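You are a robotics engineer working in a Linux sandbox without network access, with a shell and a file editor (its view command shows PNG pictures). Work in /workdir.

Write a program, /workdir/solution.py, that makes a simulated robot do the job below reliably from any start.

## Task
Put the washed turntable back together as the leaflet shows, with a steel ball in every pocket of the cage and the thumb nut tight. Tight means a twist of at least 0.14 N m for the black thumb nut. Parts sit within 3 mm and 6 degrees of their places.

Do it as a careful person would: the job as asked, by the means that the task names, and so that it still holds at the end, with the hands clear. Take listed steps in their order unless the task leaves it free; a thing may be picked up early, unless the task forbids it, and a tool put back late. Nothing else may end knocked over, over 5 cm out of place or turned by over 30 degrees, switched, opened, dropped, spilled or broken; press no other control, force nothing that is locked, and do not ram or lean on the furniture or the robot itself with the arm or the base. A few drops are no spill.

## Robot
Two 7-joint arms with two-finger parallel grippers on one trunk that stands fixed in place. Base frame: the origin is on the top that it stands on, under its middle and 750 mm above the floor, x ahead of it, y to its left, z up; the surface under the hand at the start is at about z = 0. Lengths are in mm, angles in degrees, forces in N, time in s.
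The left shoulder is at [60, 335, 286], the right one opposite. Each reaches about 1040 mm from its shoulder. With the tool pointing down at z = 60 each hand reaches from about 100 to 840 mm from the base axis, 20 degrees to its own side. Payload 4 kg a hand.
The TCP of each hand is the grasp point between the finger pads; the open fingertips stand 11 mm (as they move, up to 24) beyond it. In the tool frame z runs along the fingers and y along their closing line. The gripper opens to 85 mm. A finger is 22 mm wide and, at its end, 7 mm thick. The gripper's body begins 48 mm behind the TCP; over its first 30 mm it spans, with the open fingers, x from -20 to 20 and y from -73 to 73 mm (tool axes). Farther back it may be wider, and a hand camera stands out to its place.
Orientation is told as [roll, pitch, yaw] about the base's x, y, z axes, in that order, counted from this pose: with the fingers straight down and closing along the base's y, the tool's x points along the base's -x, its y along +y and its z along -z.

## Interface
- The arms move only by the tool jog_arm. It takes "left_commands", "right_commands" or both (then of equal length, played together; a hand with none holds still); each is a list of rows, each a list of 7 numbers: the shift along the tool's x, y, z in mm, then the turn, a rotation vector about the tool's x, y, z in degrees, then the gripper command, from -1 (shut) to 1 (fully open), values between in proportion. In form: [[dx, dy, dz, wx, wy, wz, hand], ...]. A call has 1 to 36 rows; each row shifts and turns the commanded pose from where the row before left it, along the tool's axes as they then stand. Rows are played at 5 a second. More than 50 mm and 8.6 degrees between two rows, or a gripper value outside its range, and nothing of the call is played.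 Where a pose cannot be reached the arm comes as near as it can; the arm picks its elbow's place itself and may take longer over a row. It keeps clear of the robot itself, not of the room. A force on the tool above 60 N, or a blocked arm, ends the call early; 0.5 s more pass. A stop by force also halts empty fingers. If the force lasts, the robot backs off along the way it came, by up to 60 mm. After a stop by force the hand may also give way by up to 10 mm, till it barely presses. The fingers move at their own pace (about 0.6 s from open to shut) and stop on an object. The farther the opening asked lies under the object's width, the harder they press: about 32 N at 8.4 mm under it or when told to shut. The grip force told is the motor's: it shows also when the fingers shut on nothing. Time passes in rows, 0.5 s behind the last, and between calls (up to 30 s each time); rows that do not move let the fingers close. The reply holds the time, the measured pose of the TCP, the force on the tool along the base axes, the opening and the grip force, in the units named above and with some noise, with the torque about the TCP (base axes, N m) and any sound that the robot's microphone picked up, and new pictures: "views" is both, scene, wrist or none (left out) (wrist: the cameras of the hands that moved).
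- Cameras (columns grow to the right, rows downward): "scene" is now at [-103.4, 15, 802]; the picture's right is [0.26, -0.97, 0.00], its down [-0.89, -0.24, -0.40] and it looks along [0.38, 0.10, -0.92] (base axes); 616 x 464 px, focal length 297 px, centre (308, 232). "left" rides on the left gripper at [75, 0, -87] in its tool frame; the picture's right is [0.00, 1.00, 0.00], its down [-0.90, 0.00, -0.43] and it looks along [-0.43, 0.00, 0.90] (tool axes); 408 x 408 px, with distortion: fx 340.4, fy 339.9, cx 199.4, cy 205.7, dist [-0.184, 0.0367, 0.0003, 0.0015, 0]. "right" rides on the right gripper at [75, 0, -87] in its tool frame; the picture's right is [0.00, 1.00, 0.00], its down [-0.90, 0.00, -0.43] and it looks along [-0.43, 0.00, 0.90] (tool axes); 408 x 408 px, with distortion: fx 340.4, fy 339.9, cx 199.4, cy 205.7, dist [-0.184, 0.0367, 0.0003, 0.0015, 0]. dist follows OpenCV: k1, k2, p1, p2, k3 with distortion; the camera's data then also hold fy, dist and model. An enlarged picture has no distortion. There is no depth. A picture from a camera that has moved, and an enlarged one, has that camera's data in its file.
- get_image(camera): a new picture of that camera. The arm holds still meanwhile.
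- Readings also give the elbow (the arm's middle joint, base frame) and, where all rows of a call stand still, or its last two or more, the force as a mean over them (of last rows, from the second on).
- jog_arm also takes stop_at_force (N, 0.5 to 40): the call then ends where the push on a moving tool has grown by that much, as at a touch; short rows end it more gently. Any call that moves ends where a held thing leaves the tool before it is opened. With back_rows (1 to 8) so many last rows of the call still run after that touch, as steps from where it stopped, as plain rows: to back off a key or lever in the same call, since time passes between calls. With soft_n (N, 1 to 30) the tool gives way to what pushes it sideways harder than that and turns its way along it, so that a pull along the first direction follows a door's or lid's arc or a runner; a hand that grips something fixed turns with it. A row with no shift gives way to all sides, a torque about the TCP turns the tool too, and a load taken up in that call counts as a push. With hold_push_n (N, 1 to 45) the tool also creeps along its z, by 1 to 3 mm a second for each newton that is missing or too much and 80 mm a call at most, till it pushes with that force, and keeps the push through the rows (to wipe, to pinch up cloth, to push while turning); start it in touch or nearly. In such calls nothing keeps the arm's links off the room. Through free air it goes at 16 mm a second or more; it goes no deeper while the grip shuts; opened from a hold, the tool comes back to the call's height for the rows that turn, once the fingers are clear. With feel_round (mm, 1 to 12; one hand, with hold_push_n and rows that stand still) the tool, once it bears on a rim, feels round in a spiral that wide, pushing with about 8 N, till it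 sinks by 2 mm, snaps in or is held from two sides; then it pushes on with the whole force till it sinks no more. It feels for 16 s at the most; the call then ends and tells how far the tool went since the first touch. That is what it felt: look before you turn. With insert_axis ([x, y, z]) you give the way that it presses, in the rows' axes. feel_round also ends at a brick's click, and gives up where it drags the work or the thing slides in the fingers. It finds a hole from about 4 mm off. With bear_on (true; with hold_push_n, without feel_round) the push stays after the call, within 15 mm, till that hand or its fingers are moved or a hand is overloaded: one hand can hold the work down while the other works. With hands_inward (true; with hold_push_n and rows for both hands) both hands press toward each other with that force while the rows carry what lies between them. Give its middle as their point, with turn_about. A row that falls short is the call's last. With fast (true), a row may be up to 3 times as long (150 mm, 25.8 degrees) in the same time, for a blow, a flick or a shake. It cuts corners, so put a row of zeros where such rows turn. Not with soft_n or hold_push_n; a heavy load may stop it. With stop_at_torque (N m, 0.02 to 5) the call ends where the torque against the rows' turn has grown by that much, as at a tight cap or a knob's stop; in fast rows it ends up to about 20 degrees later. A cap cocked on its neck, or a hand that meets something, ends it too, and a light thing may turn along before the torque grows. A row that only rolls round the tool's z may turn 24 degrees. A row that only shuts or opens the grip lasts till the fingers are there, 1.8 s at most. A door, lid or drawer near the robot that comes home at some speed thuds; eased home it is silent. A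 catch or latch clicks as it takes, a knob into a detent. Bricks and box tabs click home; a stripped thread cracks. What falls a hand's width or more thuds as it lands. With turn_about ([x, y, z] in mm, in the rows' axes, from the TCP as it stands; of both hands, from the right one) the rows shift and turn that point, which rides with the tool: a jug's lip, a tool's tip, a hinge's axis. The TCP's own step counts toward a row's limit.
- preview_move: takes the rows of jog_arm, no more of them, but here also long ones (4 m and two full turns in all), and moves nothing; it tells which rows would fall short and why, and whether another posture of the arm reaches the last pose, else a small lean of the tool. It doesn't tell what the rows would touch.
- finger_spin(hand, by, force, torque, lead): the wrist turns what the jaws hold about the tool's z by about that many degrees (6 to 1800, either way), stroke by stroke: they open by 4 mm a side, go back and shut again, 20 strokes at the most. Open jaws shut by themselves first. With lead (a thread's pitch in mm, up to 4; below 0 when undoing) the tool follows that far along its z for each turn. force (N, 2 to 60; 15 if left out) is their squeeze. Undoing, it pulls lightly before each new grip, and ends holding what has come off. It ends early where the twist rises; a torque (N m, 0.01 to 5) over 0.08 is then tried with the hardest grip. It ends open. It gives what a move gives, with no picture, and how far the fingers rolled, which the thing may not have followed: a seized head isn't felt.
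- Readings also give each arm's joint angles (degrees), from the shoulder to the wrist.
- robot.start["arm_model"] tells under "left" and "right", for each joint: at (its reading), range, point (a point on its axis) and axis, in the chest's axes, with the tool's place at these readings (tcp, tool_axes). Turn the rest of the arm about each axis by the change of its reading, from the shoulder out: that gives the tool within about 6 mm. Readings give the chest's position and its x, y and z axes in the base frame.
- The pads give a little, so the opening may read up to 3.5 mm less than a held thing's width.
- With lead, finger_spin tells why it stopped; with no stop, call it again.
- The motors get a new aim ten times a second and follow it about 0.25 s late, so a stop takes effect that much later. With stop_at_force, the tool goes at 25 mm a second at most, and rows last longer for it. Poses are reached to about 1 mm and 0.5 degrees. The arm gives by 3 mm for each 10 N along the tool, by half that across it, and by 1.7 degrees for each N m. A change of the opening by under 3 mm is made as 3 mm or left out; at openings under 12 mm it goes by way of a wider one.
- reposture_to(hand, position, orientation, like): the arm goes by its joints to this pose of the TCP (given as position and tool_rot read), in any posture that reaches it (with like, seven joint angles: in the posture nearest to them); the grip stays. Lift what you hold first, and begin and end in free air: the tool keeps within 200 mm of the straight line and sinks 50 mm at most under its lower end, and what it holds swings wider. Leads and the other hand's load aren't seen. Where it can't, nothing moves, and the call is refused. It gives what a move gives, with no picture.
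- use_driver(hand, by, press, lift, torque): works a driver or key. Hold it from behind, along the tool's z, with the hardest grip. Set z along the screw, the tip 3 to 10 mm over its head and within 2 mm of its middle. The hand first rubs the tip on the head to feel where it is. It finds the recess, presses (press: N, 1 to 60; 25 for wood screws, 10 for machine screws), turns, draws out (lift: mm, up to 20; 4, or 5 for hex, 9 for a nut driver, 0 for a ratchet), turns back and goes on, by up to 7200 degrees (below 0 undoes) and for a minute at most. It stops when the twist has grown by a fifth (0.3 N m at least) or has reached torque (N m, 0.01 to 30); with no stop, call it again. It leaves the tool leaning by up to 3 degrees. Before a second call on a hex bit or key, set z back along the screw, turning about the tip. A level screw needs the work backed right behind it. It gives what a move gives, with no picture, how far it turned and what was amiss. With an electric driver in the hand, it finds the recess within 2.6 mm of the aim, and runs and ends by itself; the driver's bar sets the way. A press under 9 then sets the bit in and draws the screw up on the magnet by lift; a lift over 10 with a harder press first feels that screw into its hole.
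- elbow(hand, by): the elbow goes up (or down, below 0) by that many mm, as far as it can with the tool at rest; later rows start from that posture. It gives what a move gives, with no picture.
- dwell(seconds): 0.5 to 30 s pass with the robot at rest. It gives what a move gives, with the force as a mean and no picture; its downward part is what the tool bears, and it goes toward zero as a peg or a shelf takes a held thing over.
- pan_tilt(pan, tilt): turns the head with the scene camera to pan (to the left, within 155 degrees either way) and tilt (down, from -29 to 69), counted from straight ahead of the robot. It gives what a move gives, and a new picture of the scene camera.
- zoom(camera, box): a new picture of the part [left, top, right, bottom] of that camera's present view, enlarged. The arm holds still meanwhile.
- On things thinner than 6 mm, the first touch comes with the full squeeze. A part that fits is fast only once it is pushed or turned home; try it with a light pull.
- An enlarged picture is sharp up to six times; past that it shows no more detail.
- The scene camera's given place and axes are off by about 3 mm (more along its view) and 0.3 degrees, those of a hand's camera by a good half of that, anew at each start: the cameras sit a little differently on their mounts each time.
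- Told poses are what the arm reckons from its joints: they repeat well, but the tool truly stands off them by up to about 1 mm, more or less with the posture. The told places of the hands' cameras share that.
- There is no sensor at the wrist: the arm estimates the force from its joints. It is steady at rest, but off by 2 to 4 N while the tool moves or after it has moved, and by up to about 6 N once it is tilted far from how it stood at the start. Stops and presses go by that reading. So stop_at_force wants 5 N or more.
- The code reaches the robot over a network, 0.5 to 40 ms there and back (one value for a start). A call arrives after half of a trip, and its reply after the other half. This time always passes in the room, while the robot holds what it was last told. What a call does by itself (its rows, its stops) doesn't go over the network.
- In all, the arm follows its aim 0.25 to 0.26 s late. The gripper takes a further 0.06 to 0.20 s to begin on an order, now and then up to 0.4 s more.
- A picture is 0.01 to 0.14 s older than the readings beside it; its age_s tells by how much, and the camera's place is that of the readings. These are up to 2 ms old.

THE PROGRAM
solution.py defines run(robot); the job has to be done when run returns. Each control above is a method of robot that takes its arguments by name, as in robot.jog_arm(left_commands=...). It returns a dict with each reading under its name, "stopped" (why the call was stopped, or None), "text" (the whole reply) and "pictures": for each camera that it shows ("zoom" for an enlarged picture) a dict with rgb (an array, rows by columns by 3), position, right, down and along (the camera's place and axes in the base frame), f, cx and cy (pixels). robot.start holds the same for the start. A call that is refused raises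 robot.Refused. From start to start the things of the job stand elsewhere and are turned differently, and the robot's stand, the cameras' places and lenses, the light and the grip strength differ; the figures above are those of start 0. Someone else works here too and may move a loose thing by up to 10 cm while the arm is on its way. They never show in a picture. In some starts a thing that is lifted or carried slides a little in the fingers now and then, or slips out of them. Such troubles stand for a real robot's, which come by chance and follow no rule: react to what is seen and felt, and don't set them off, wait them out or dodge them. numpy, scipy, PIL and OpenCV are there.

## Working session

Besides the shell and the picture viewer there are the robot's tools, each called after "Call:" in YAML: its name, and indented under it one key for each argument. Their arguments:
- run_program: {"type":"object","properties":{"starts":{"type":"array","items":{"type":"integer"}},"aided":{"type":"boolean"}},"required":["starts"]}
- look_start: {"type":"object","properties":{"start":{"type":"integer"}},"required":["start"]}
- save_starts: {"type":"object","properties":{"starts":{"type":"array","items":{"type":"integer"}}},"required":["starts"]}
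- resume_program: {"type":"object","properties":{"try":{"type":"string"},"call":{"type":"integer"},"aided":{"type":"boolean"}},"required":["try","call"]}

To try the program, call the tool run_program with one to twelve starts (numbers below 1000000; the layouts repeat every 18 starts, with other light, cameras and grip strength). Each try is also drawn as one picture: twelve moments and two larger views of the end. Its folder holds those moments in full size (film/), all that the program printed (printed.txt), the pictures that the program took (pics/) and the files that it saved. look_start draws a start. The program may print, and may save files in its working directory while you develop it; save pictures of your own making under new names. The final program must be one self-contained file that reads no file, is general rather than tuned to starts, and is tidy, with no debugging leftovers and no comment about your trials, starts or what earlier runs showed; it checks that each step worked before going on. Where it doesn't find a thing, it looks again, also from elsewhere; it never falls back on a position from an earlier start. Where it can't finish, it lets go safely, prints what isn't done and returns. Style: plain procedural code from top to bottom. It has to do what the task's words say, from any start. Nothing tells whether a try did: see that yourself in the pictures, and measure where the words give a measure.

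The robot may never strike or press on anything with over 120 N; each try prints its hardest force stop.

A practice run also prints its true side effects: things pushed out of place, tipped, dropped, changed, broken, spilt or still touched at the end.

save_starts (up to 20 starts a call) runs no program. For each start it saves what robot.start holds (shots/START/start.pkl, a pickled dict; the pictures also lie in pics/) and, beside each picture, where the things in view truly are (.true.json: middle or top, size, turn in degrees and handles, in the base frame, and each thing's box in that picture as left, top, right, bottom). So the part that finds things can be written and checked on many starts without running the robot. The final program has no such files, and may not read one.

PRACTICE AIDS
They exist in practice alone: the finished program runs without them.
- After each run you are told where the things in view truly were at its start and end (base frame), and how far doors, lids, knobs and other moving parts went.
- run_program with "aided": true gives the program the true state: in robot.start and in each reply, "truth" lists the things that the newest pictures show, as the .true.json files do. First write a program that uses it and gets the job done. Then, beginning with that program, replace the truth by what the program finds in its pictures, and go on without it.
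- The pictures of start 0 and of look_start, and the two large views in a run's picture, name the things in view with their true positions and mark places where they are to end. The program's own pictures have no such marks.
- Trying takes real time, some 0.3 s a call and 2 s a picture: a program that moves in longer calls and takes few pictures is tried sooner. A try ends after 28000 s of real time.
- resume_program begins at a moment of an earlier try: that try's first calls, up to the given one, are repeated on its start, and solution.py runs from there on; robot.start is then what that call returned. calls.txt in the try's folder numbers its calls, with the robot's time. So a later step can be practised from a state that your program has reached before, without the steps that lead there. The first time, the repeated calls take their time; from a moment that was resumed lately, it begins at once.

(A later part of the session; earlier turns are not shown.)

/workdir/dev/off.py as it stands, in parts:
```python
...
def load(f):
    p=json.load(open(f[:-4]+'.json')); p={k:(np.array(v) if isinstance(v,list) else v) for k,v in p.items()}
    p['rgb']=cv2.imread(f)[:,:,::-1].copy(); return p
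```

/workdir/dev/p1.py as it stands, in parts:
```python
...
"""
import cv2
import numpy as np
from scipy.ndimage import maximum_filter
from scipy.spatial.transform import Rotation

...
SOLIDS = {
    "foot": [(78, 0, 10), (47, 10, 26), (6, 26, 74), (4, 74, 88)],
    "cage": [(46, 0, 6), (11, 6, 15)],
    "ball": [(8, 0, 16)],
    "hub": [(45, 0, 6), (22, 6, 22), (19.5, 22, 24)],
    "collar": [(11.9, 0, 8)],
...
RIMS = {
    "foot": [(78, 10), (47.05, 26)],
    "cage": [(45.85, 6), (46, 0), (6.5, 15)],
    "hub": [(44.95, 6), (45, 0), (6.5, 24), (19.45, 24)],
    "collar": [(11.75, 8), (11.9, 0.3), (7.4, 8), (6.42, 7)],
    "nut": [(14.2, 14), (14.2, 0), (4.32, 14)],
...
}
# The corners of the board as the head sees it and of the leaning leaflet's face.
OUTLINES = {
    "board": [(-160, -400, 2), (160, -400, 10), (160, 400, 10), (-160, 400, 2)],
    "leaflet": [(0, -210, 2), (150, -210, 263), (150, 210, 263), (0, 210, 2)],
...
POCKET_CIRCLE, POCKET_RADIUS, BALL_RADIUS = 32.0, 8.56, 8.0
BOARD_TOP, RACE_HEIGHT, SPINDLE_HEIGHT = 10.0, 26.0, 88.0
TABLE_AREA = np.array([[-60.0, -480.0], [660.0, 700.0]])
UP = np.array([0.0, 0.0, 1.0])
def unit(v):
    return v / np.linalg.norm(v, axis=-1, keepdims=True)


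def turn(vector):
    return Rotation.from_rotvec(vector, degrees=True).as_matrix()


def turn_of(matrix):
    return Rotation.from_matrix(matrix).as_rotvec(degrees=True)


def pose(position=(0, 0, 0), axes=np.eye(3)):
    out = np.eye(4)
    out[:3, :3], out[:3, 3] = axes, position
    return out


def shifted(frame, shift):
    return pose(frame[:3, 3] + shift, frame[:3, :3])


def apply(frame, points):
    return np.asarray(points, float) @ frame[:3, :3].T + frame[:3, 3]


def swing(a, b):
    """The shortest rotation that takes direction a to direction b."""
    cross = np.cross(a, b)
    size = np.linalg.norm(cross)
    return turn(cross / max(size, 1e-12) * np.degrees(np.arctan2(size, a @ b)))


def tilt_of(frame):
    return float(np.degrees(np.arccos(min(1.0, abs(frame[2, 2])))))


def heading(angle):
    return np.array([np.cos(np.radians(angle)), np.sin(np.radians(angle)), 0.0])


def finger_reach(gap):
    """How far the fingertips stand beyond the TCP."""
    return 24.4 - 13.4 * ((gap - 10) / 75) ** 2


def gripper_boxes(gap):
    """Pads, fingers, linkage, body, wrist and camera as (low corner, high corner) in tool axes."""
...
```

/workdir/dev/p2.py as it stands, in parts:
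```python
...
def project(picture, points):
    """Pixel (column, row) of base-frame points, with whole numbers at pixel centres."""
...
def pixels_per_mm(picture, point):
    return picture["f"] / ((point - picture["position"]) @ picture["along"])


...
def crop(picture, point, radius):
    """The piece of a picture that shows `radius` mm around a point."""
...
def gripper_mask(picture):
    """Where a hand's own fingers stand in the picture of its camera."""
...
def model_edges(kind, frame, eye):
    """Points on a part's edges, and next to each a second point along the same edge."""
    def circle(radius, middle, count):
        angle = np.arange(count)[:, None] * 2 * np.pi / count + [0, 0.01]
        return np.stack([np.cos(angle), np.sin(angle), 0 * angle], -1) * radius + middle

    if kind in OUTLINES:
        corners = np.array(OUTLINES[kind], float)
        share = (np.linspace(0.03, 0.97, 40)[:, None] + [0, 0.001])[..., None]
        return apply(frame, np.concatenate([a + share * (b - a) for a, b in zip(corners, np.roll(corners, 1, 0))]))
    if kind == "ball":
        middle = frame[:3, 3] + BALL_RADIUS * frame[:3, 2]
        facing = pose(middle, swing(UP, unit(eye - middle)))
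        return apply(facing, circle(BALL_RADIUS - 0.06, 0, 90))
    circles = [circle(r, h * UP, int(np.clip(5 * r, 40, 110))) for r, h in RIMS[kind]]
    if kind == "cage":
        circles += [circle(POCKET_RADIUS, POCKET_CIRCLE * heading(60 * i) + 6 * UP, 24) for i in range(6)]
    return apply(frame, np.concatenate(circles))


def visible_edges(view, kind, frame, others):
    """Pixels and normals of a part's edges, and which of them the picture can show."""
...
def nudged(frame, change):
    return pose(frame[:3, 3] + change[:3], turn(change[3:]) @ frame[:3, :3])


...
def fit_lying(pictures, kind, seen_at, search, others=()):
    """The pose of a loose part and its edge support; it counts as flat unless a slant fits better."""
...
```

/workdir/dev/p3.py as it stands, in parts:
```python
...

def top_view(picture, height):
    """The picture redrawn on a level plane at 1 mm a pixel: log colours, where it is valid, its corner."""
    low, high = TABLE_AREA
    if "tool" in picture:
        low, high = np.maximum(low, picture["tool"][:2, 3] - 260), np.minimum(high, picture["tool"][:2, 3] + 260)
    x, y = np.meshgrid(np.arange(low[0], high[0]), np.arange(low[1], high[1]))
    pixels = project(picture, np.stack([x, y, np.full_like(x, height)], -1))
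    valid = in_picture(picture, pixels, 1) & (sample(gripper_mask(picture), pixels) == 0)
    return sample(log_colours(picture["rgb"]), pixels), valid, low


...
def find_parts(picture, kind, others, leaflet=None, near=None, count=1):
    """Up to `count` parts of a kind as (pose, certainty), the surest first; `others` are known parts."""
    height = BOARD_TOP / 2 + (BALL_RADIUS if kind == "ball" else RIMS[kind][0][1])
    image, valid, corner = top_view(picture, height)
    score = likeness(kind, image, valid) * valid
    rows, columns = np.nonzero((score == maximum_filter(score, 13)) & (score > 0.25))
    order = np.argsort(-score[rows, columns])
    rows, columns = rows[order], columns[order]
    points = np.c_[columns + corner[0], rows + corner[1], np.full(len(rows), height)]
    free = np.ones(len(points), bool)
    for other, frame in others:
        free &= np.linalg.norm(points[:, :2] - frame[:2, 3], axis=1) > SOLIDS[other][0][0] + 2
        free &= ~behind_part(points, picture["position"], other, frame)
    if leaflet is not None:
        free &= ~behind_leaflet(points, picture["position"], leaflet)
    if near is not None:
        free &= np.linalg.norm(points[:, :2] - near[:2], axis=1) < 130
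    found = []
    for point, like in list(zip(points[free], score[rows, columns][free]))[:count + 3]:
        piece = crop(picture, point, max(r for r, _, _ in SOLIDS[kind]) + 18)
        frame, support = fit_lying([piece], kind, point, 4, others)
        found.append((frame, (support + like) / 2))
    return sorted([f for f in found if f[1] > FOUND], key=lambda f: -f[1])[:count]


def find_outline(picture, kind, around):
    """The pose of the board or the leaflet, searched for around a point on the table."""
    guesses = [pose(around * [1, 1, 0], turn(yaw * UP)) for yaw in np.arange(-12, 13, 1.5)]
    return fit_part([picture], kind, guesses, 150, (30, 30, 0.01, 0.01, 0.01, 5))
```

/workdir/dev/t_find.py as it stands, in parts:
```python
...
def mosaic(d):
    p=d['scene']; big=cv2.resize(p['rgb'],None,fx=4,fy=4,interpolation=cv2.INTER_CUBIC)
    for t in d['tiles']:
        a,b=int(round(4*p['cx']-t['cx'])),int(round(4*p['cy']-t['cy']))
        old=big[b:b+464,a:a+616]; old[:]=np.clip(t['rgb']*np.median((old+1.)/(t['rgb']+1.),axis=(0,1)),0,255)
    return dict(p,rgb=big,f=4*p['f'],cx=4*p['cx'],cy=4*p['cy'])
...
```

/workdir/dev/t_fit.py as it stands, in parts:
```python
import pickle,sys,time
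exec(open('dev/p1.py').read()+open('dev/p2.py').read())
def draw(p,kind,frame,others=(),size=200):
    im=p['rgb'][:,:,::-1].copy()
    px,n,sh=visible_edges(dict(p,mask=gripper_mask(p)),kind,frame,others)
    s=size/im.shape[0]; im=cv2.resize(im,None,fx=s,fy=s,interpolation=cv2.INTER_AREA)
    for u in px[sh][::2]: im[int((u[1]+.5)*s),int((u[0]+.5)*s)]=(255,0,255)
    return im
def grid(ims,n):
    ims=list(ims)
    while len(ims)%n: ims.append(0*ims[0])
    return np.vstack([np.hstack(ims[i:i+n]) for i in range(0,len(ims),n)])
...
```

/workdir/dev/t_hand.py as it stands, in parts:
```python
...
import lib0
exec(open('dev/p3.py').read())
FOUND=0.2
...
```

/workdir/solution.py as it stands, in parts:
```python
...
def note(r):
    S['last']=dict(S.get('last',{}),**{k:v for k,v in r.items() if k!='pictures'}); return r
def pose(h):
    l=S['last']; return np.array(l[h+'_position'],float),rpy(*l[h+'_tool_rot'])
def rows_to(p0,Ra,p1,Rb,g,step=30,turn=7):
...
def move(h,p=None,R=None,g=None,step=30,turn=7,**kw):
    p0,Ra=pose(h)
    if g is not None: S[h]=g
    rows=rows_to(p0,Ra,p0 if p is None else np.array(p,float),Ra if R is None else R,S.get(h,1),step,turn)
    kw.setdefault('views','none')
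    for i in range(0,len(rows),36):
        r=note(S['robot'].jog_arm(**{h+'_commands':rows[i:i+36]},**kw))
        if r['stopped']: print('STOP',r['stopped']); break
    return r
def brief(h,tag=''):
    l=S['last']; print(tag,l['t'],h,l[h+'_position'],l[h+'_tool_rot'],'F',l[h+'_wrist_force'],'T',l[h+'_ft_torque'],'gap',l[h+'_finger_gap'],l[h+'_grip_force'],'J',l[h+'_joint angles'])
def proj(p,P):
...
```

```bash
cd /workdir && python3 - <<'E'
s=open('dev/p1.py').read()
s=s.replace('''import cv2
import numpy as np
from scipy.ndimage import maximum_filter
''','''import heapq
from itertools import product
from types import SimpleNamespace

import cv2
import numpy as np
from scipy.ndimage import maximum_filter
from scipy.optimize import least_squares
''')
open('dev/p1.py','w').write(s)
s=open('dev/p3.py').read()
s=s.replace('''def top_view(''','''LEAST_CERTAINTY = {"foot": 0.62, "plate": 0.65, "hub": 0.65, "cage": 0.65, "nut": 0.65, "collar": 0.66, "ball": 0.48}


def top_view(''',1).replace('f[1] > FOUND','f[1] > LEAST_CERTAINTY[kind]')
open('dev/p3.py','w').write(s)
E
cat > dev/p4.py <<'E'


# ---------------------------------------------------------------- moving the arms

SIDE = {"left": 1, "right": -1}
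FINGERS_DOWN = np.diag([-1.0, 1.0, -1.0])
PARKING = {"left": ((300, 600, 380), 60), "right": ((330, -380, 380), -45)}
USUAL_JOINTS = [-20, 25, -55, 90, 20, 80, 145]

job = SimpleNamespace()


class Setback(Exception):
    """A step did not work out; another attempt may."""


def command(control, **arguments):
    reply = getattr(job.robot, control)(**arguments)
    job.readings.update(reply)
    return reply


def other_hand(hand):
    return "left" if hand == "right" else "right"


def finger_gap(hand):
    return job.readings[hand + "_finger_gap"]


def tool_pose(hand):
    axes = Rotation.from_euler("xyz", job.readings[hand + "_tool_rot"], degrees=True).as_matrix()
    return pose(job.readings[hand + "_position"], axes @ FINGERS_DOWN)


def tool_axes(yaw, lean=(0, 0, 0)):
    return turn(lean) @ turn(yaw * UP) @ FINGERS_DOWN


def lean_and_yaw(hand, frame):
    """A tool's lean as a rotation vector, then its yaw, counted within the turn that this wrist has."""
    lean = swing(-UP, frame[:3, 2])
    yaw, middle = turn_of(lean.T @ frame[:3, :3] @ FINGERS_DOWN)[2], 110 * SIDE[hand]
    return np.r_[turn_of(lean), (yaw - middle + 180) % 360 - 180 + middle]


def poses_along(hand, waypoints, step, degrees=8):
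    """The tool's poses on straight lines through the waypoints, in steps no longer than those given."""
    poses = waypoints[:1]
    for a, b in zip(waypoints, waypoints[1:]):
        start, end = (np.r_[frame[:3, 3], lean_and_yaw(hand, frame)] for frame in (a, b))
        change = end - start
        count = max(1, np.linalg.norm(change[:3]) / step, (np.linalg.norm(change[3:6]) + abs(change[6])) / degrees)
        for between in np.linspace(start, end, int(np.ceil(count)) + 1)[1:]:
            poses.append(pose(between[:3], tool_axes(between[6], between[3:6])))
    return poses


def rows_of(hand, poses):
    steps = [np.linalg.inv(a) @ b for a, b in zip(poses, poses[1:])]
    return [np.r_[s[:3, 3], turn_of(s[:3, :3]), job.opening[hand] / 42.5 - 1].tolist() for s in steps]


def play(hand, rows, **options):
    """Play rows of any number; tells why they were stopped, or None."""
    for first in range(0, len(rows), 36):
        reply = command("jog_arm", **{hand + "_commands": rows[first:first + 36]}, **options)
        if reply["stopped"]:
            return reply["stopped"]
    return None


def distance_to(hand, target):
    return float(np.linalg.norm(tool_pose(hand)[:3, 3] - target[:3, 3]))


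def move(hand, *waypoints, step=30):
    """Move through free air."""
    stopped = play(hand, rows_of(hand, poses_along(hand, [tool_pose(hand), *waypoints], step)))
    if stopped:
        raise Setback(f"the {hand} arm was stopped: {stopped}")
    if distance_to(hand, waypoints[-1]) > 12:
        raise Setback(f"the {hand} arm fell short of its aim")


def settle(hand, target):
    """Move to a pose close by, as exactly as the arm can."""
    for _ in range(4):
        astray = np.linalg.norm(turn_of(tool_pose(hand)[:3, :3] @ target[:3, :3].T))
        if distance_to(hand, target) < 0.4 and astray < 0.4:
            return
        move(hand, target, step=12)


def feel_to(hand, target, force=7, step=3):
    """Move gently until the target or a touch; tells how much of the way is left."""
    way = unit(target[:3, 3] - tool_pose(hand)[:3, 3])
    play(hand, rows_of(hand, poses_along(hand, [tool_pose(hand), target], step, 2)), stop_at_force=force)
    return float((target[:3, 3] - tool_pose(hand)[:3, 3]) @ way)


def set_fingers(hand, opening):
    job.opening[hand] = float(np.clip(opening, 0, 85))
    play(hand, rows_of(hand, [np.eye(4)] * 3))


def drawn_back(tool, distance):
    return shifted(tool, -distance * tool[:3, 2])


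def known_parts():
    """Every part whose place is known, except the one in hand, as (kind, pose)."""
    foot = [] if job.foot is None else [("foot", job.foot)]
    return foot + [(kind, job.foot @ frame) for kind, frame in job.fitted] + job.loose


def passing_height(hand, tool):
    """How high the TCP has to be to pass here. What is carried is kept low, so that it can't fall far."""
    least, radius, hanging = 130, 90, 55
    if job.held and job.held.hand == hand:
        lowest = apply(tool, job.held.frame[:3, 3])[2] - tool[2, 3]
        radius, hanging = max(SOLIDS[job.held.kind][0][0], 20) + 10, max(25, -lowest) + 14
        least = BOARD_TOP + 4 + hanging
    for kind, frame in known_parts():
        for r, _, top in SOLIDS[kind]:
            away = np.linalg.norm(tool[:2, 3] - frame[:2, 3]) - r - radius
            least = max(least, frame[2, 3] + top + hanging - max(away, 0))
    return least


def in_reach(hand, waypoints):
    poses = poses_along(hand, [tool_pose(hand), *waypoints], 100, 30)
    poses = [poses[i] for i in np.unique(np.linspace(0, len(poses) - 1, 30).round().astype(int))]
    reply = job.robot.preview_move(**{hand + "_commands": rows_of(hand, poses)})
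    return "fall short" not in reply["text"]


def route_to(hand, target, *beyond):
    """Waypoints over everything in between to a target, if the arm reaches it and those beyond it."""
    start = tool_pose(hand)
    middle = pose([390, 60 * SIDE[hand], (start[2, 3] + target[2, 3]) / 2], start[:3, :3])
    for corners in ([start, target], [start, middle, target]):
        route = [shifted(frame, max(0, passing_height(hand, frame) - frame[2, 3]) * UP)
                 for frame in poses_along(hand, corners, 29)] + [target]
        if in_reach(hand, route + list(beyond)):
            return route
    return None


def repose(hand, target):
    """Swing the arm by its joints into its usual posture, at a pose high over the table."""
    move(hand, shifted(tool_pose(hand), max(0, 240 - tool_pose(hand)[2, 3]) * UP))
    angles = Rotation.from_matrix(target[:3, :3] @ FINGERS_DOWN).as_euler("xyz", degrees=True)
    command("reposture_to", hand=hand, position=target[:3, 3].tolist(), orientation=angles.tolist(),
            like=USUAL_JOINTS)


def travel(hand, target):
    route = route_to(hand, target)
    if route is None:
        raise Setback(f"the {hand} hand finds no way to its aim")
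    move(hand, *route)


def park(hand):
    """Take a hand out of the head's view and out of the other hand's way, its arm in the usual posture."""
    position, yaw = PARKING[hand]
    target = pose(position, tool_axes(yaw))
    if distance_to(hand, target) > 15:
        route = route_to(hand, target) if job.readings[hand + "_joint angles"][1] > 0 else None
        if route:
            move(hand, *route, step=30 if job.held else 45)
        else:
            repose(hand, target)


# ---------------------------------------------------------------- looking

def moved_camera(picture, change):
    axes = {axis: change[:3, :3] @ picture[axis] for axis in ("right", "down", "along")}
    return dict(picture, position=apply(change, picture["position"]), **axes)


def corrected(picture, error):
    """A hand's picture with its camera where it truly sits; `error` is counted in the tool's axes."""
    return moved_camera(picture, picture["tool"] @ nudged(np.eye(4), error) @ np.linalg.inv(picture["tool"]))


def hand_picture(hand, point, radius):
    """An enlarged picture from a hand's camera of `radius` mm around a point."""
    lens = moved_camera(job.lens[hand], tool_pose(hand))
    size = np.array(lens["rgb"].shape[1::-1])
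    reach = np.clip(radius * pixels_per_mm(lens, point), size / 12, size / 2)
    middle = np.clip(project(lens, point), reach, size - reach)
    box = np.r_[middle - reach, middle + reach].astype(int).tolist()
    picture = command("zoom", camera=hand, box=box)["pictures"]["zoom"]
    return corrected(dict(picture, tool=tool_pose(hand), gap=finger_gap(hand)), job.camera_error[hand])


def head_picture():
    """The table from the head's camera, four times enlarged by piecing zoomed pictures together."""
    whole = command("pan_tilt", pan=10, tilt=62)["pictures"]["scene"]
    size = np.array(whole["rgb"].shape[1::-1])
    tile = size // 4
    corners = project(whole, [(x, y, 0) for x in TABLE_AREA[:, 0] for y in TABLE_AREA[:, 1]])
    low, high = np.maximum(corners.min(0), 0), np.minimum(corners.max(0), size)
    counts = np.ceil((high - low - 12) / (tile - 12)).astype(int)
    large = cv2.resize(whole["rgb"], None, fx=4, fy=4, interpolation=cv2.INTER_CUBIC)
    for left, top in product(*(np.linspace(low[i], high[i] - tile[i], counts[i]).astype(int) for i in (0, 1))):
        box = np.r_[left, top, left + tile[0], top + tile[1]].tolist()
        piece = command("zoom", camera="scene", box=box)["pictures"]["zoom"]["rgb"]
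        coarse = large[4 * top:4 * top + size[1], 4 * left:4 * left + size[0]]
        coarse[:] = np.clip(piece * np.median((coarse + 1.0) / (piece + 1.0), axis=(0, 1)), 0, 255)
    return dict(whole, rgb=large, f=4 * whole["f"], cx=4 * whole["cx"], cy=4 * whole["cy"],
                position=whole["position"] + job.head_error)


def still_loose(kind):
    """How many parts of a kind are neither fitted nor in hand."""
    taken = [k for k, _ in job.fitted] + ([job.held.kind] if job.held else [])
    return (6 if kind == "ball" else 1) - taken.count(kind)


def survey():
    """Find the foot, the board, the leaflet and all loose parts anew."""
    for hand in SIDE:
        park(hand)
    picture = head_picture()
    for frame, _ in find_parts(picture, "foot", []):
        if job.foot is None or np.linalg.norm(frame[:2, 3] - job.foot[:2, 3]) > 6:
            job.foot = frame
    if job.foot is None:
        raise Setback("the foot is not in sight")
    if job.board is None:
        job.board = find_outline(picture, "board", job.foot[:3, 3])[0]
        job.leaflet = find_outline(picture, "leaflet", apply(job.board, [200, 0, 0]))[0]
    job.loose = []
    for kind in ("plate", "hub", "cage", "nut", "collar", "ball"):
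        if still_loose(kind):
            found = find_parts(picture, kind, known_parts(), job.leaflet, count=still_loose(kind))
            job.loose += [(kind, frame) for frame, _ in found]


def camera_error_from(views):
    """A hand camera's error, and the foot's place, that make views of the foot from all sides agree."""
    level = min((0.0, BOARD_TOP), key=lambda z: abs(z - np.mean([frame[2, 3] for _, frame in views])))
    seen = [visible_edges(dict(picture, mask=gripper_mask(picture)), "foot", frame, []) for picture, frame in views]

    def misfit(unknown):
        edges = model_edges("foot", pose([*unknown[6:], level]), None)[:, 0]
        across = [((project(corrected(picture, unknown[:6]), edges) - pixels) * normals).sum(1)[shown]
                  for (picture, _), (pixels, normals, shown) in zip(views, seen)]
        return np.concatenate(across + [unknown[:6] / [2, 2, 2, 0.2, 0.2, 0.2]])

    best = least_squares(misfit, np.r_[np.zeros(6), views[0][1][:2, 3]])
    if np.percentile(np.abs(best.fun), 90) > 2.5:
        raise Setback("the views of the foot disagree")
    return best.x[:6], pose([*best.x[6:], level])


def calibrate(hand):
    """Find how a hand's camera sits on its mount by looking at the foot from four sides."""
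    park(other_hand(hand))
    job.camera_error[hand], views = np.zeros(6), []
    for yaw, height, aside in ((225, 150, -25), (150, 210, 30), (75, 150, 25), (0, 190, -25)):
        axes = tool_axes(yaw * SIDE[hand])
        travel(hand, pose(job.foot[:3, 3] + axes @ [15, aside, -height], axes))
        picture = hand_picture(hand, job.foot[:3, 3] + 15 * UP, 100)
        frame, support = fit_part([picture], "foot", [job.foot], 16, (20, 20, 20, 5, 5, 0.01))
        if support < 0.7:
            raise Setback("the foot is not where it was")
        views.append((picture, frame))
    job.camera_error[hand], job.foot = camera_error_from(views)


def calibrate_cameras():
    """Calibrate both hands' cameras, then shift all that the head has seen so that it agrees with them."""
    seen = job.foot
    for hand in SIDE:
        calibrate(hand)
    shift = (job.foot - seen)[:3, 3] * [1, 1, 0]
    job.head_error = job.head_error + shift
    job.board, job.leaflet = shifted(job.board, shift), shifted(job.leaflet, shift)
    job.loose = [(kind, shifted(frame, shift)) for kind, frame in job.loose]


# ---------------------------------------------------------------- choosing a grasp

# Where a part is gripped: its width there, the height of that place, and how far the fingertips pass it.
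GRIPS = {"cage": (22, 10.5, 3.2), "ball": (16, 8, 6), "hub": (44, 15, 6), "collar": (23.8, 4, 2.5),
         "nut": (28.4, 7, 4.5)}
FINGER_ROOM = 13


def gripper_points(gap):
    shares = np.array(list(product(np.linspace(0, 1, 5), repeat=3)))
    return np.concatenate([low + shares * (high - low) for low, high in gripper_boxes(gap)])


def clearance(points, parts):
    """Roughly how far points stay from the table, board, leaflet and parts; sure heights count more."""
    x, y, z = apply(np.linalg.inv(job.board), points).T
    rooms = [8 * z, np.max([np.abs(x) - 162, np.abs(y) - 405, 8 * (z - BOARD_TOP)], 0)]
    x, y, z = apply(np.linalg.inv(job.leaflet), points).T
    rooms.append(np.max([0.5 * z - 0.87 * x - 8, np.abs(y) - 215, z - 270], 0))
    for kind, frame in parts:
        x, y, z = apply(np.linalg.inv(frame), points).T
        rooms += [np.max([np.hypot(x, y) - r, bottom - z, 2 * (z - top)], 0) for r, bottom, top in SOLIDS[kind]]
    return float(np.min(rooms))


def strain(hand, tool):
    """How awkward a pose is for an arm: by the wrist's distance from the shoulder, and by its turn."""
    stretch = np.linalg.norm(drawn_back(tool, 310)[:3, 3] - [60, 335 * SIDE[hand], 286])
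    if not 255 < stretch < 725:
        return np.inf
    yaw = lean_and_yaw(hand, tool)[3] * SIDE[hand]
    return max(0, abs(stretch - 490) - 150) / 6 + abs(yaw - 40) / 45 + max(0, -15 - yaw) / 5


def grasps_of(kind, frame):
    """Ways to grip a part across its axis, as (cost, tool pose)."""
    width, height, depth = GRIPS[kind]
    middle, upright = apply(frame, height * UP), swing(UP, frame[:3, 2])
    offsets = (0, -5, 5) if kind == "ball" else (0,)
    for yaw, lean, offset in product(range(0, 360, 15), (0, -12, 12, -24, 24, -36, 36), offsets):
        axes = upright @ tool_axes(yaw) @ turn([0, lean, 0])
        corner = 11 * np.sin(np.radians(abs(lean)))
        for shallower in {corner} if kind in ("cage", "hub") else {0, corner / 2, corner, 2.5}:
            if shallower < depth + 0.5:
                tool = pose(middle + axes @ [offset, 0, depth - shallower - finger_reach(width)], axes)
                yield abs(lean) / 3 + tilt_of(tool) / 4 + abs(offset) + 3 * shallower, tool


def choose(options, gaps, parts, approach):
    """Of (cost, hand, tool pose) options, the hand and pose that are cheapest with room to spare and in reach."""
    points = np.concatenate([gripper_points(gap) for gap in gaps])
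    queue = [(cost + strain(hand, tool), i, False) for i, (cost, hand, tool) in enumerate(options)]
    heapq.heapify(queue)
    previews = 0
    while queue and queue[0][0] < np.inf and previews < 40:
        cost, i, weighed = heapq.heappop(queue)
        _, hand, tool = options[i]
        if not weighed:
            room = clearance(apply(tool, points), parts)
            if room > 0:
                heapq.heappush(queue, (cost + max(0, 12 - room) ** 2 / 4, i, True))
            continue
        previews += 1
        if route_to(hand, drawn_back(tool, approach), tool):
            return hand, tool
    raise Setback("no hand can get there")


def turning_cost(hand, tool):
    return np.linalg.norm(lean_and_yaw(hand, tool) - lean_and_yaw(hand, tool_pose(hand))) / 10


def choose_grasp(kind, frame, hand=None):
    """A hand and its pose for gripping a part; a hand that is already there rather keeps its turn."""
    grasps = list(grasps_of(kind, frame))
    if hand:
        options = [(cost + turning_cost(hand, tool), hand, tool) for cost, tool in grasps]
    else:
        options = [(cost + 3 * (h == "left"), h, tool) for cost, tool in grasps for h in SIDE]
    near = [part for part in known_parts() if np.linalg.norm(part[1][:2, 3] - frame[:2, 3]) < 260]
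    return choose(options, (GRIPS[kind][0], GRIPS[kind][0] + FINGER_ROOM), near, 45)
E
cat > dev/p5.py <<'E'


# ---------------------------------------------------------------- picking a part up

def top_of(kind, frame):
    return apply(frame, (BALL_RADIUS if kind == "ball" else RIMS[kind][0][1]) * UP)


def radius_of(kind):
    return max(radius for radius, _, _ in SOLIDS[kind])


def look_closely(hand, kind, frame, grasp):
    """Measure a loose part from two places, the second one close over the grasp."""
    others, first = known_parts(), None
    for aside in (60, -60, 0):
        target = pose(grasp[:3, 3] + grasp[:3, :3] @ [0, aside, 0] + 110 * UP, grasp[:3, :3])
        if first is None and in_reach(hand, [target]):
            travel(hand, target)
            first = hand_picture(hand, top_of(kind, frame), radius_of(kind) + 35)
    found = [f for f, _ in find_parts(first, kind, others, near=frame[:3, 3])] if first else []
    if not found or np.linalg.norm(found[0][:2, 3] - frame[:2, 3]) > 30:
        raise Setback(f"the {kind} is not where it was")
    frame = found[0]
    travel(hand, drawn_back(choose_grasp(kind, frame, hand)[1], 30 + radius_of(kind)))
    second = hand_picture(hand, top_of(kind, frame), radius_of(kind) + 12)
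    frame, support = fit_lying([first, second], kind, top_of(kind, frame), 4, others)
    if support < 0.55:
        raise Setback(f"the {kind} is not where it was")
    return frame


def check_grip():
    """Make sure that the part is still between the fingers."""
    hand, kind = job.held.hand, job.held.kind
    if not -4.5 < finger_gap(hand) - GRIPS[kind][0] < 2.5:
        job.held = None
        raise Setback(f"the {kind} is not in the fingers")


def measure_in_hand():
    """See how the part sits in the fingers now."""
    check_grip()
    hand, kind = job.held.hand, job.held.kind
    expected = tool_pose(hand) @ job.held.frame
    picture = hand_picture(hand, top_of(kind, expected), radius_of(kind) + 9)
    spin = 20 if kind == "cage" else 0.01
    spread = (0.7, 0.7, 0.3, 0.01, 0.01, 0.01) if kind == "ball" else (2, 2, 2, 3, 3, spin)
    frame, support = fit_part([picture], kind, [expected], 4, spread)
    if support > 0.45:
        job.held.frame = np.linalg.inv(picture["tool"]) @ frame
    return support


def pick(kind):
    """Take up a loose part of this kind and lift it a little."""
    places = [i for i, (k, _) in enumerate(job.loose) if k == kind]
    if not places:
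        raise Setback(f"no {kind} is in sight")
    frame, width = job.loose.pop(places[0])[1], GRIPS[kind][0]
    hand, grasp = choose_grasp(kind, frame)
    park(other_hand(hand))
    job.opening[hand] = 85.0
    frame = look_closely(hand, kind, frame, grasp)
    grasp = choose_grasp(kind, frame, hand)[1]
    job.opening[hand] = width + FINGER_ROOM
    move(hand, drawn_back(grasp, 40))
    settle(hand, drawn_back(grasp, 22))
    if feel_to(hand, grasp) > 2.5:
        move(hand, drawn_back(grasp, 45))
        raise Setback(f"the fingers met something on their way to the {kind}")
    set_fingers(hand, width - 9)
    held = np.linalg.inv(tool_pose(hand)) @ frame
    held[1, 3] = 0
    job.held = SimpleNamespace(hand=hand, kind=kind, frame=held)
    check_grip()
    move(hand, shifted(tool_pose(hand), 18 * UP), step=6)
    measure_in_hand()


# ---------------------------------------------------------------- fitting the parts

# The height of each part's underside over the foot's, once it sits in its place.
SEATS = {"cage": 26, "ball": 26, "hub": 42, "collar": 66, "nut": 74, "plate": 48}


def measure_foot(hand):
    """Measure the foot's place anew, past whatever the hand holds."""
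    picture = hand_picture(hand, job.foot[:3, 3] + 15 * UP, 100)
    others = known_parts()[1:]
    if job.held:
        others.append((job.held.kind, tool_pose(job.held.hand) @ job.held.frame))
    frame, support = fit_part([picture], "foot", [job.foot], 10, (10, 10, 0.3, 0.1, 0.1, 0.01), others)
    if support < 0.5:
        raise Setback("the foot is not where it was")
    job.foot = pose([*frame[:2, 3], job.foot[2, 3]])
    return picture


def tool_for(point, yaw):
    """The tool's pose that stands the held part upright on a point."""
    axes = tool_axes(yaw)
    axes = swing(axes @ job.held.frame[:3, 2], UP) @ axes
    return pose(point - axes @ job.held.frame[:3, 3], axes)


def on_spindle(height):
    return job.foot[:3, 3] + height * UP


def carry_over_spindle():
    """Bring the held part to just over the spindle's tip, on its axis; tells the tool's yaw there."""
    hand = job.held.hand
    options = [tool_for(on_spindle(SPINDLE_HEIGHT + 10), yaw) for yaw in range(0, 360, 20)]
    options = [(turning_cost(hand, tool) / 5, hand, tool) for tool in options]
    target = choose(options, [finger_gap(hand)], [], 0)[1]
    travel(hand, target)
    yaw = lean_and_yaw(hand, target)[3]
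    measure_in_hand()
    measure_foot(hand)
    settle(hand, tool_for(on_spindle(SPINDLE_HEIGHT + 5), yaw))
    return yaw


def let_go(hand, width):
    """Open the fingers a little and draw them up and away."""
    job.held = None
    set_fingers(hand, width + 7)
    move(hand, shifted(tool_pose(hand), 25 * UP), step=8)


def slide_on(kind):
    """Slide the held cage, hub or collar down the spindle to its seat."""
    hand, yaw = job.held.hand, carry_over_spindle()
    left = feel_to(hand, tool_for(on_spindle(SEATS[kind] - 0.5), yaw), force=9)
    if left > 2.5:
        raise Setback(f"the {kind} does not go down")
    frame = np.linalg.inv(job.foot) @ tool_pose(hand) @ job.held.frame
    let_go(hand, GRIPS[kind][0])
    job.fitted.append((kind, pose(SEATS[kind] * UP, swing(frame[:3, 2], UP) @ frame[:3, :3])))


def pocket_places():
    cage = job.foot @ job.fitted[0][1]
    return apply(cage, [POCKET_CIRCLE * heading(60 * i) for i in range(6)])


def measure_cage(hand):
    picture = hand_picture(hand, on_spindle(SEATS["cage"] + 6), 55)
    others = [p for p in known_parts() if p[0] != "cage"]
    if job.held:
        others.append((job.held.kind, tool_pose(job.held.hand) @ job.held.frame))
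    cage = job.foot @ job.fitted[0][1]
    frame, support = fit_part([picture], "cage", [cage], 3, (3, 3, 0.5, 0.3, 0.3, 20), others)
    return frame, support


def drop_in_pocket():
    """Lower the held ball into an empty pocket, the fingers along the ring of pockets."""
    hand = job.held.hand
    index = sum(kind == "ball" for kind, _ in job.fitted)

    def tools_at(pocket):
        outward = np.degrees(np.arctan2(*(pocket - job.foot[:3, 3])[1::-1]))
        tools = [pose(pocket, tool_axes(outward + half)) for half in (0, 180)]
        tips = np.r_[job.held.frame[0, 3], 0, finger_reach(GRIPS["ball"][0])]
        return [shifted(tool, 7.5 * UP - tool[:3, :3] @ tips) for tool in tools]

    options = [(0, hand, tool) for tool in tools_at(pocket_places()[index])]
    target = choose(options, [finger_gap(hand)], [], 45)[1]
    travel(hand, drawn_back(target, 45))
    measure_foot(hand)
    frame, support = measure_cage(hand)
    job.fitted[0] = ("cage", np.linalg.inv(job.foot) @ frame)
    measure_in_hand()
    target = min(tools_at(pocket_places()[index]), key=lambda tool: turning_cost(hand, tool))
    settle(hand, drawn_back(target, 12))
    feel_to(hand, target)
    let_go(hand, GRIPS["ball"][0])
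    job.fitted.append(("ball", np.linalg.inv(job.foot) @ pose(pocket_places()[index])))
    hand_picture(hand, on_spindle(SEATS["cage"] + 6), 55)


def screw_on():
    hand, yaw = job.held.hand, carry_over_spindle()
    feel_to(hand, tool_for(on_spindle(SPINDLE_HEIGHT - 4), yaw), force=6, step=1.5)


def begin(robot):
    job.robot, job.readings = robot, dict(robot.start)
    job.opening = {hand: 85.0 for hand in SIDE}
    job.lens = {hand: moved_camera(robot.start["pictures"][hand], np.linalg.inv(tool_pose(hand))) for hand in SIDE}
    job.camera_error, job.head_error = {hand: np.zeros(6) for hand in SIDE}, np.zeros(3)
    job.foot = job.board = job.leaflet = job.held = None
    job.fitted, job.loose = [], []


def run(robot):
    begin(robot)
    survey()
    calibrate_cameras()
    for kind in ["cage"] + 6 * ["ball"] + ["hub", "collar", "nut"]:
        pick(kind)
        if kind == "ball":
            drop_in_pocket()
        elif kind == "nut":
            screw_on()
        else:
            slide_on(kind)
E
cat > dev/p9.py <<'E'


# ================================================================ dev only
import pickle, base64, functools, sys
np.set_printoptions(precision=1, suppress=True, linewidth=200)
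LOG = []; CALLS = [0]; OUT = open('trace.txt', 'w'); STATES = {}
def say(*a):
    print(f"[{CALLS[0]} {job.readings['t']:.0f}s]", *a, file=OUT, flush=True)
def fs(f): return f"{f[:3,3]} t{tilt_of(f):.1f}"
def brief(h):
    l = job.readings
    return f"{h} {l[h+'_position']} {l[h+'_tool_rot']} F{l[h+'_wrist_force']} T{l[h+'_ft_torque']} gap {l[h+'_finger_gap']}/{l[h+'_grip_force']} J{np.round(l[h+'_joint angles']).astype(int).tolist()}"
class Spy:
    def __init__(s, r): s.r = r; s.start = r.start; s.Refused = r.Refused
    def __getattr__(s, n):
        def f(**k):
            CALLS[0] += 1
            r = getattr(s.r, n)(**k)
            if n == 'preview_move':
                if 'fall short' in r['text']: say('   preview', r['text'][:170])
            elif r.get('stopped') or n in ('finger_spin', 'reposture_to') or 'feel_round' in k:
                extra = [l for l in r['text'].split('\n') if not l.startswith(('left_', 'right_', 't:', 'chest', 'head')) and 'joints allow' not in l]
                say('   ', n, 'STOP', r.get('stopped'), '|', ' '.join(extra)[:400])
            elif 'sound' in r.get('text', '') or 'out of reach' in r.get('text', ''):
                say('   ', n, [l for l in r['text'].split('\n') if 'sound' in l or 'out of reach' in l])
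            return r
        return f
def wrap(name, show):
    f = globals()[name]
    @functools.wraps(f)
    def g(*a, **k):
        try: r = f(*a, **k)
        except Setback as e:
            say(name, 'SETBACK', e); raise
        t = show(r, *a, **k)
        if t: say(name, t)
        return r
    globals()[name] = g
def checkpoint(tag):
    STATES[CALLS[0]] = pickle.dumps({k: v for k, v in vars(job).items() if k not in ('robot', 'readings', 'lens')} | {'lens': {h: dict(l, rgb=np.zeros(l['rgb'].shape[:2] + (0,), np.uint8)) for h, l in job.lens.items()}})
    pickle.dump(STATES, open('states.pkl', 'wb')); return f'CHECKPOINT {CALLS[0]} {tag}'
def keep(p):
    q = dict(p, rgb=cv2.imencode('.png', p['rgb'])[1]); return q
_fit = fit_part
def fit_part(pictures, kind, guesses, search, spread, others=()):
    r = _fit(pictures, kind, guesses, search, spread, others)
    caller = sys._getframe(1).f_code.co_name
    if caller not in ('fit_lying', 'find_outline'):
        say('  fit', caller, kind, fs(r[0]), f's{r[1]:.2f} moved', r[0][:3, 3] - guesses[0][:3, 3])
    return r
wrap('hand_picture', lambda r, h, p, rad: LOG.append((CALLS[0], sys._getframe(2).f_code.co_name, keep(r), known_parts(), job.held and dict(vars(job.held)))) and None)
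wrap('survey', lambda r: f"foot {job.foot[:3,3]} " + ' '.join(f'{k}{fs(f)}' for k, f in job.loose) + ' ' + checkpoint('survey'))
wrap('calibrate', lambda r, h: f"{h} {np.round(job.camera_error[h],2).tolist()} foot {job.foot[:3,3]}")
wrap('calibrate_cameras', lambda r: f"head {job.head_error} " + checkpoint('cal'))
wrap('choose', lambda r, *a: f"{r[0]} {r[1][:3,3]} {lean_and_yaw(*r)}")
wrap('look_closely', lambda r, h, k, f, g: f"{k} {fs(r)} moved {r[:3,3]-f[:3,3]}")
wrap('settle', lambda r, h, t: f"err {tool_pose(h)[:3,3]-t[:3,3]}")
wrap('feel_to', lambda r, h, t, **k: f"left {r:.1f} err {tool_pose(h)[:3,3]-t[:3,3]} {brief(h)}")
wrap('measure_in_hand', lambda r: f"{job.held.kind} {job.held.frame[:3,3]} axis {np.degrees(job.held.frame[:2,2])} gap {finger_gap(job.held.hand)}")
for n in ('pick', 'slide_on', 'drop_in_pocket', 'screw_on', 'fit_plate', 'pick_plate'):
    if n in globals(): wrap(n, lambda r, *a, n=n: checkpoint(n + str(a)))
_begin, _run = begin, run
def begin(robot):
    if STATE:
        job.robot, job.readings = robot, dict(robot.start); vars(job).update(pickle.loads(base64.b64decode(STATE)))
    else: _begin(robot)
def run(robot):
    CALLS[0] = FIRST
    try: globals().get('test', _run)(Spy(robot))
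    except Setback as e: print('SETBACK', e)
    finally: pickle.dump(LOG, open('log.pkl', 'wb'))
E
cat > dev/build.py <<'E'
# build.py final | dev [test.py] [run_dir call]
import sys,pickle,base64
s=''.join(open(f'/workdir/dev/p{i}.py').read().rstrip('\n')+'\n' if i in(4,5) else open(f'/workdir/dev/p{i}.py').read() for i in(1,2,3,4,5))
a=sys.argv[1:]
if a[0]=='dev':
    s+=open('/workdir/dev/p9.py').read(); a=a[1:]
    if a and a[0].endswith('.py'): s+=open(a[0]).read(); a=a[1:]
    st,first='',0
    if a: first=int(a[1]); st=base64.b64encode(pickle.load(open(a[0]+'/states.pkl','rb'))[first]).decode()
    s+=f'\nSTATE={st!r}; FIRST={first}\n'
open('/workdir/solution.py','w').write(s); compile(s,'solution.py','exec')
E
python3 dev/build.py dev && python3 -m pyflakes solution.py 2>/dev/null | head
```

```text
(no output)
```

Call:
run_program:
  starts: [15]

```text
start 15: the program ran to its end; ended at 63 s after 43 calls; force stops 0; side effects: none; picture: runs/009_start15/film.png
truly, at the start (base frame, mm): turntable foot middle [346.0, 49.0, 54.0], turned -90.0 degrees; yellow ball cage middle [198.0, 289.0, 17.0], turned 54.0 degrees; steel ball middle [276.0, -200.0, 18.0], turned 29.0 degrees; steel ball middle [435.0, -288.0, 18.0], turned -70.0 degrees; steel ball middle [187.0, -68.0, 18.0], turned -12.0 degrees; steel ball middle [505.0, -192.0, 18.0], turned -114.0 degrees; steel ball middle [357.0, -287.0, 18.0], turned -170.0 degrees; turntable hub middle [411.0, -111.0, 22.0], turned -90.0 degrees; brass collar middle [324.0, -170.0, 14.0], turned 177.0 degrees; white turntable plate middle [391.0, 405.0, 37.0], turned 88.0 degrees; black thumb nut middle [452.0, -238.0, 17.0], turned -95.0 degrees; turntable leaflet middle [620.0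, 30.0, 133.0], turned -90.0 degrees; turntable ware board middle [346.0, 49.0, 6.0], turned -90.0 degrees
truly, at the end (base frame, mm): turntable foot middle [346.0, 49.0, 54.0], turned -90.0 degrees; yellow ball cage middle [198.0, 289.0, 17.0], turned 54.0 degrees; steel ball middle [187.0, -68.0, 18.0], turned -12.0 degrees; steel ball middle [505.0, -192.0, 18.0], turned -114.0 degrees; turntable hub middle [411.0, -111.0, 22.0], turned -90.0 degrees; brass collar middle [324.0, -170.0, 14.0], turned 177.0 degrees; white turntable plate middle [391.0, 405.0, 37.0], turned 88.0 degrees; black thumb nut middle [452.0, -238.0, 17.0], turned -95.0 degrees; turntable ware board middle [346.0, 49.0, 6.0], turned -90.0 degrees; turntable leaflet middle [620.0, 30.0, 133.0], turned -90.0 degrees
SETBACK no hand can get there
```

```bash
cd /workdir && cut -c1-330 runs/009_start15/trace.txt | head -70
```

```text
[4 6s]     reposture_to STOP None | 
[17 15s] survey foot [345.7  55.3  10.1] plate[390.7 411.8  10. ] t0.0 hub[ 410.4 -104.8   10. ] t0.0 cage[200.9 299.7   0. ] t0.0 nut[ 458.7 -234.5   -0. ] t0.0 collar[ 323.4 -163.7   10. ] t0.0 ball[190.  -62.9  -0. ] t0.0 ball[ 435.  -281.3   10. ] t0.0 ball[186.6 103.4  10. ] t0.0 ball[ 357.2 -280.1   10. ] t0.0 ball[ 501.7 
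[20 34s]   fit calibrate foot [346.2  48.2  15.1] t0.1 s0.98 moved [ 0.4 -7.1  5. ]
[23 37s]   fit calibrate foot [345.2  48.1  14.8] t0.3 s0.98 moved [-0.5 -7.2  4.8]
[26 40s]   fit calibrate foot [344.9  48.7  15. ] t0.3 s0.99 moved [-0.8 -6.6  5. ]
[29 43s]   fit calibrate foot [345.5  49.3  15.5] t0.1 s0.99 moved [-0.3 -6.   5.4]
[29 43s] calibrate left [-0.24, -0.58, 5.03, 0.03, 0.07, -0.03] foot [345.6  48.6  10. ]
[34 54s]   fit calibrate foot [346.1  47.6   6.6] t0.5 s0.98 moved [ 0.4 -1.1 -3.4]
[37 57s]   fit calibrate foot [347.7  48.4   6.7] t0.3 s0.98 moved [ 2.1 -0.2 -3.3]
[40 60s]   fit calibrate foot [347.3  49.8   6.4] t0.2 s0.99 moved [ 1.7  1.1 -3.6]
[43 63s]   fit calibrate foot [345.5  50.    6.7] t0.2 s0.99 moved [-0.1  1.3 -3.3]
[43 63s] calibrate right [-0.01, -1.24, -3.38, -0.04, -0.24, 0.0] foot [346.3  48.9  10. ]
[43 63s] calibrate_cameras head [ 0.6 -6.4  0. ] CHECKPOINT 43 cal
[43 63s] choose SETBACK no hand can get there
[43 63s] pick SETBACK no hand can get there
```

```bash
cd /workdir && python3 - <<'E'
s=open('dev/p1.py').read()
s=s.replace('''# The corners of the board as the head sees it and of the leaning leaflet's face.
''','''# The corners of the board's top and of the leaning leaflet's face.
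''').replace('[(-160, -400, 2), (160, -400, 10), (160, 400, 10), (-160, 400, 2)]','[(-160, -400, 10), (160, -400, 10), (160, 400, 10), (-160, 400, 10)]')
open('dev/p1.py','w').write(s)
s=open('dev/p2.py').read()
s=s.replace('''        return apply(frame, np.concatenate([a + share * (b - a) for a, b in zip(corners, np.roll(corners, 1, 0))]))
''','''        sides = [a + share * (b - a) for a, b in zip(corners, np.roll(corners, 1, 0))]
        if kind == "board":  # where a side faces the eye, the outline is that side's lower edge
            seen_from = apply(np.linalg.inv(frame), eye)[:2]
            for side in sides:
                middle = side.mean((0, 1))[:2]
                side[..., 2] *= (seen_from - middle) @ middle < 0
        return apply(frame, np.concatenate(sides))
''')
open('dev/p2.py','w').write(s)
E
cat > dev/t_board.py <<'E'
import sys; sys.argv=sys.argv[:1]; sys.path.insert(0,'dev')
from t_find import *
for i in range(18):
    d=pickle.load(open(f'data/s{i}.pkl','rb')); m=mosaic(d)
    T={t['name'].split()[-1]:np.array(t['centre']) for t in d['truth']}
    f=find_parts(m,'foot',[])[0][0]; b,s=find_outline(m,'board',f[:3,3])
    b2,s2=fit_part([m],'board',[b],6,(30,30,5,.01,.01,5))
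    e=f[:2,3]-T['foot'][:2]
    print(i,np.round(f[2,3],1),np.round(b[:2,3]-T['board'][:2]-e,1),np.round(turn_of(b[:3,:3])[2],1),round(s,2),'|',np.round(b2[:2,3]-T['board'][:2]-e,1),np.round(b2[2,3],1),np.round(turn_of(b2[:3,:3])[2],1),round(s2,2))
E
python3 dev/t_board.py
```

```text
0 10.1 [-0.1 -1.7] 0.2 0.77 | [-1.4 -0.2] 3.1 0.1 0.82
1 10.1 [ 0.6 -1.2] -0.3 0.77 | [-0.3 -0.4] 2.3 -0.4 0.78
2 10.0 [ 1.2 -2.5] 0.2 0.79 | [ 2.6 -0.6] -2.9 0.2 0.89
3 10.1 [ 0.4 -0.7] -0.2 0.76 | [-0.  -0.4] 1.3 -0.2 0.77
4 10.1 [ 1.3 -1.1] 0.3 0.73 | [ 1.9 -1.7] -1.8 0.4 0.72
5 0.1 [-4.3 -1.5] -0.1 0.68 | [-3.  -2.8] -3.8 -0.1 0.78
6 0.0 [-4.  -0.5] -0.4 0.68 | [-2.9 -1.4] -3.1 -0.4 0.71
7 10.1 [ 0.7 -1.1] -0.7 0.69 | [-1.1  0.2] 3.8 -0.6 0.76
8 10.0 [1.6 0.7] 0.1 0.76 | [ 2.3 -0.1] -2.0 0.1 0.77
9 0.0 [-6.1 -1.8] -0.1 0.8 | [-2.9 -2.6] -2.7 0.0 0.83
10 9.9 [0.7 0.5] 0.2 0.68 | [ 1.9 -0.5] -2.5 0.4 0.69
11 9.9 [0.2 2.3] 0.3 0.69 | [2.8 0.9] -4.5 0.2 0.76
12 0.1 [-6.9 -1. ] 0.3 0.64 | [-4.5 -1.9] -3.0 0.3 0.7
13 10.1 [ 0.9 -2.9] -0.3 0.67 | [-1.  -1.6] 4.0 -0.2 0.74
14 0.1 [-5.4  0.1] 0.3 0.68 | [-3.  -1.3] -4.1 0.2 0.74
15 10.1 [0.9 0.8] -0.1 0.76 | [0.8 1. ] 0.4 -0.1 0.76
16 10.1 [-0.1 -1.4] -0.3 0.68 | [-2.  -0.2] 3.7 -0.2 0.73
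17 10.1 [  0.6 -12.6] 0.6 0.41 | [-0.8 -2.1] 3.4 0.5 0.72
```

```bash
cd /workdir && python3 - <<'E'
s=open('dev/p3.py').read()
i=s.index('def find_outline')
s=s[:i]+'''def find_outline(picture, kind, around):
    """The pose of the board or the leaflet, searched for around a point on the table."""
    guesses = [pose(around * [1, 1, 0], turn(yaw * UP)) for yaw in np.arange(-12, 13, 1.5)]
    spread = (30, 30, 5 if kind == "board" else 0.01, 0.01, 0.01, 5)
    return fit_part([picture], kind, [fit_part([picture], kind, guesses, 150, spread)[0]], 6, spread)
'''
open('dev/p3.py','w').write(s)
E
cat > dev/t_board.py <<'E'
import sys; sys.argv=sys.argv[:1]; sys.path.insert(0,'dev')
from t_find import *
ims=[]
for i in range(18):
    d=pickle.load(open(f'data/s{i}.pkl','rb')); m=mosaic(d)
    T={t['name'].split()[-1]:np.array(t['centre']) for t in d['truth']}
    b,s=find_outline(m,'board',np.array([340,100,0.]))
    m['position']=m['position']-[0,0,b[2,3]]; b[2,3]=0
    f=find_parts(m,'foot',[])[0][0]
    l,s2=find_outline(m,'leaflet',apply(b,[200,0,0]))
    e=f[:2,3]-T['foot'][:2]
    balls=[np.array(t['centre'])[:2]-T['leaflet'][:2]+[96,0] for t in d['truth'] if t['size'][0]<100 and t['centre'][0]>465]
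    print(i,np.round(f[2,3],1),np.round(b[:2,3]-T['board'][:2]-e,1),np.round(turn_of(b[:3,:3])[2],1),round(s,2),'|',np.round(l[:2,3]-T['leaflet'][:2]-e+[96,0],1),np.round(turn_of(l[:3,:3])[2],1),round(s2,2),[b.tolist() for b in balls])
    if i in(2,5,9,17): c=crop(m,apply(l,[75,0,130]),200); c['rgb']=cv2.resize(c['rgb'],None,fx=1,fy=1); ims.append(cv2.resize(draw(c,'leaflet',l,size=450),(500,450)))
cv2.imwrite('tmp/m.png',grid(ims,4))
E
python3 dev/t_board.py
```

```text
0 10.0 [ 0.5 -0.1] 0.1 0.82 | [-1.4 -0.5] 0.1 0.49 [[-58.0, 17.0], [-35.0, -265.0]]
1 10.0 [ 1. -0.] -0.3 0.78 | [-0.9 -2.4] -0.4 0.38 [[-41.0, -261.0], [17.0, -254.0]]
2 10.1 [ 0.9 -1.1] 0.2 0.89 | [-0.8 -1. ] 0.3 0.42 [[-21.0, -279.0], [-52.0, -316.0]]
3 10.1 [ 0.6 -0.2] -0.2 0.77 | [-0.2 -1.8] -0.2 0.39 [[-55.0, 142.0]]
4 10.1 [ 1. -2.] 0.3 0.72 | [ 1.4 -1.7] 0.5 0.34 [[-22.0, -291.0]]
5 10.0 [ 0.5 -1.3] -0.1 0.78 | [-5.1 -1.2] 0.1 0.54 [[-29.0, -217.0], [-60.0, -282.0]]
6 0.0 [-5.  -0.6] -0.4 0.71 | [-7.3 -3.5] -0.4 0.39 [[48.0, -245.0]]
7 10.1 [0.8 0.6] -0.6 0.76 | [-8.6 -0.1] -0.7 0.47 [[-45.0, -43.0], [-21.0, -233.0]]
8 10.0 [ 1.2 -0.2] 0.1 0.77 | [-10.7  -0.8] 0.2 0.43 [[-50.0, -309.0]]
9 10.0 [ 1.2 -0.8] -0.0 0.83 | [-6.9 -1. ] 0.1 0.46 [[-51.0, 110.0]]
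10 10.1 [ 0.6 -0.7] 0.4 0.68 | [0.8 4.6] -1.7 0.46 [[3.0, -267.0]]
11 10.1 [ 0.5 -1.8] 0.0 0.71 | [-8.4 -1.5] 0.1 0.44 []
12 0.0 [-6.6 -1.5] 0.3 0.71 | [-18.4  -1. ] 0.3 0.44 [[-45.0, -298.0]]
13 10.1 [ 1.1 -0.6] -0.2 0.74 | [-6.4 -1.9] -0.1 0.49 [[-49.0, -77.0], [-33.0, -272.0]]
14 10.0 [0.5 0. ] 0.1 0.74 | [-10.   -1.9] -0.0 0.43 [[7.0, -281.0]]
15 10.1 [1. 1.] -0.1 0.76 | [-11.7   1.7] -0.2 0.44 [[-19.0, -222.0]]
16 10.0 [0.2 1. ] -0.2 0.73 | [-1.9 -1.4] -0.4 0.46 [[14.0, -248.0]]
17 10.0 [ 1.6 -1.4] 0.5 0.72 | [ 0.1 -0.9] 0.6 0.39 [[-13.0, -261.0]]
```

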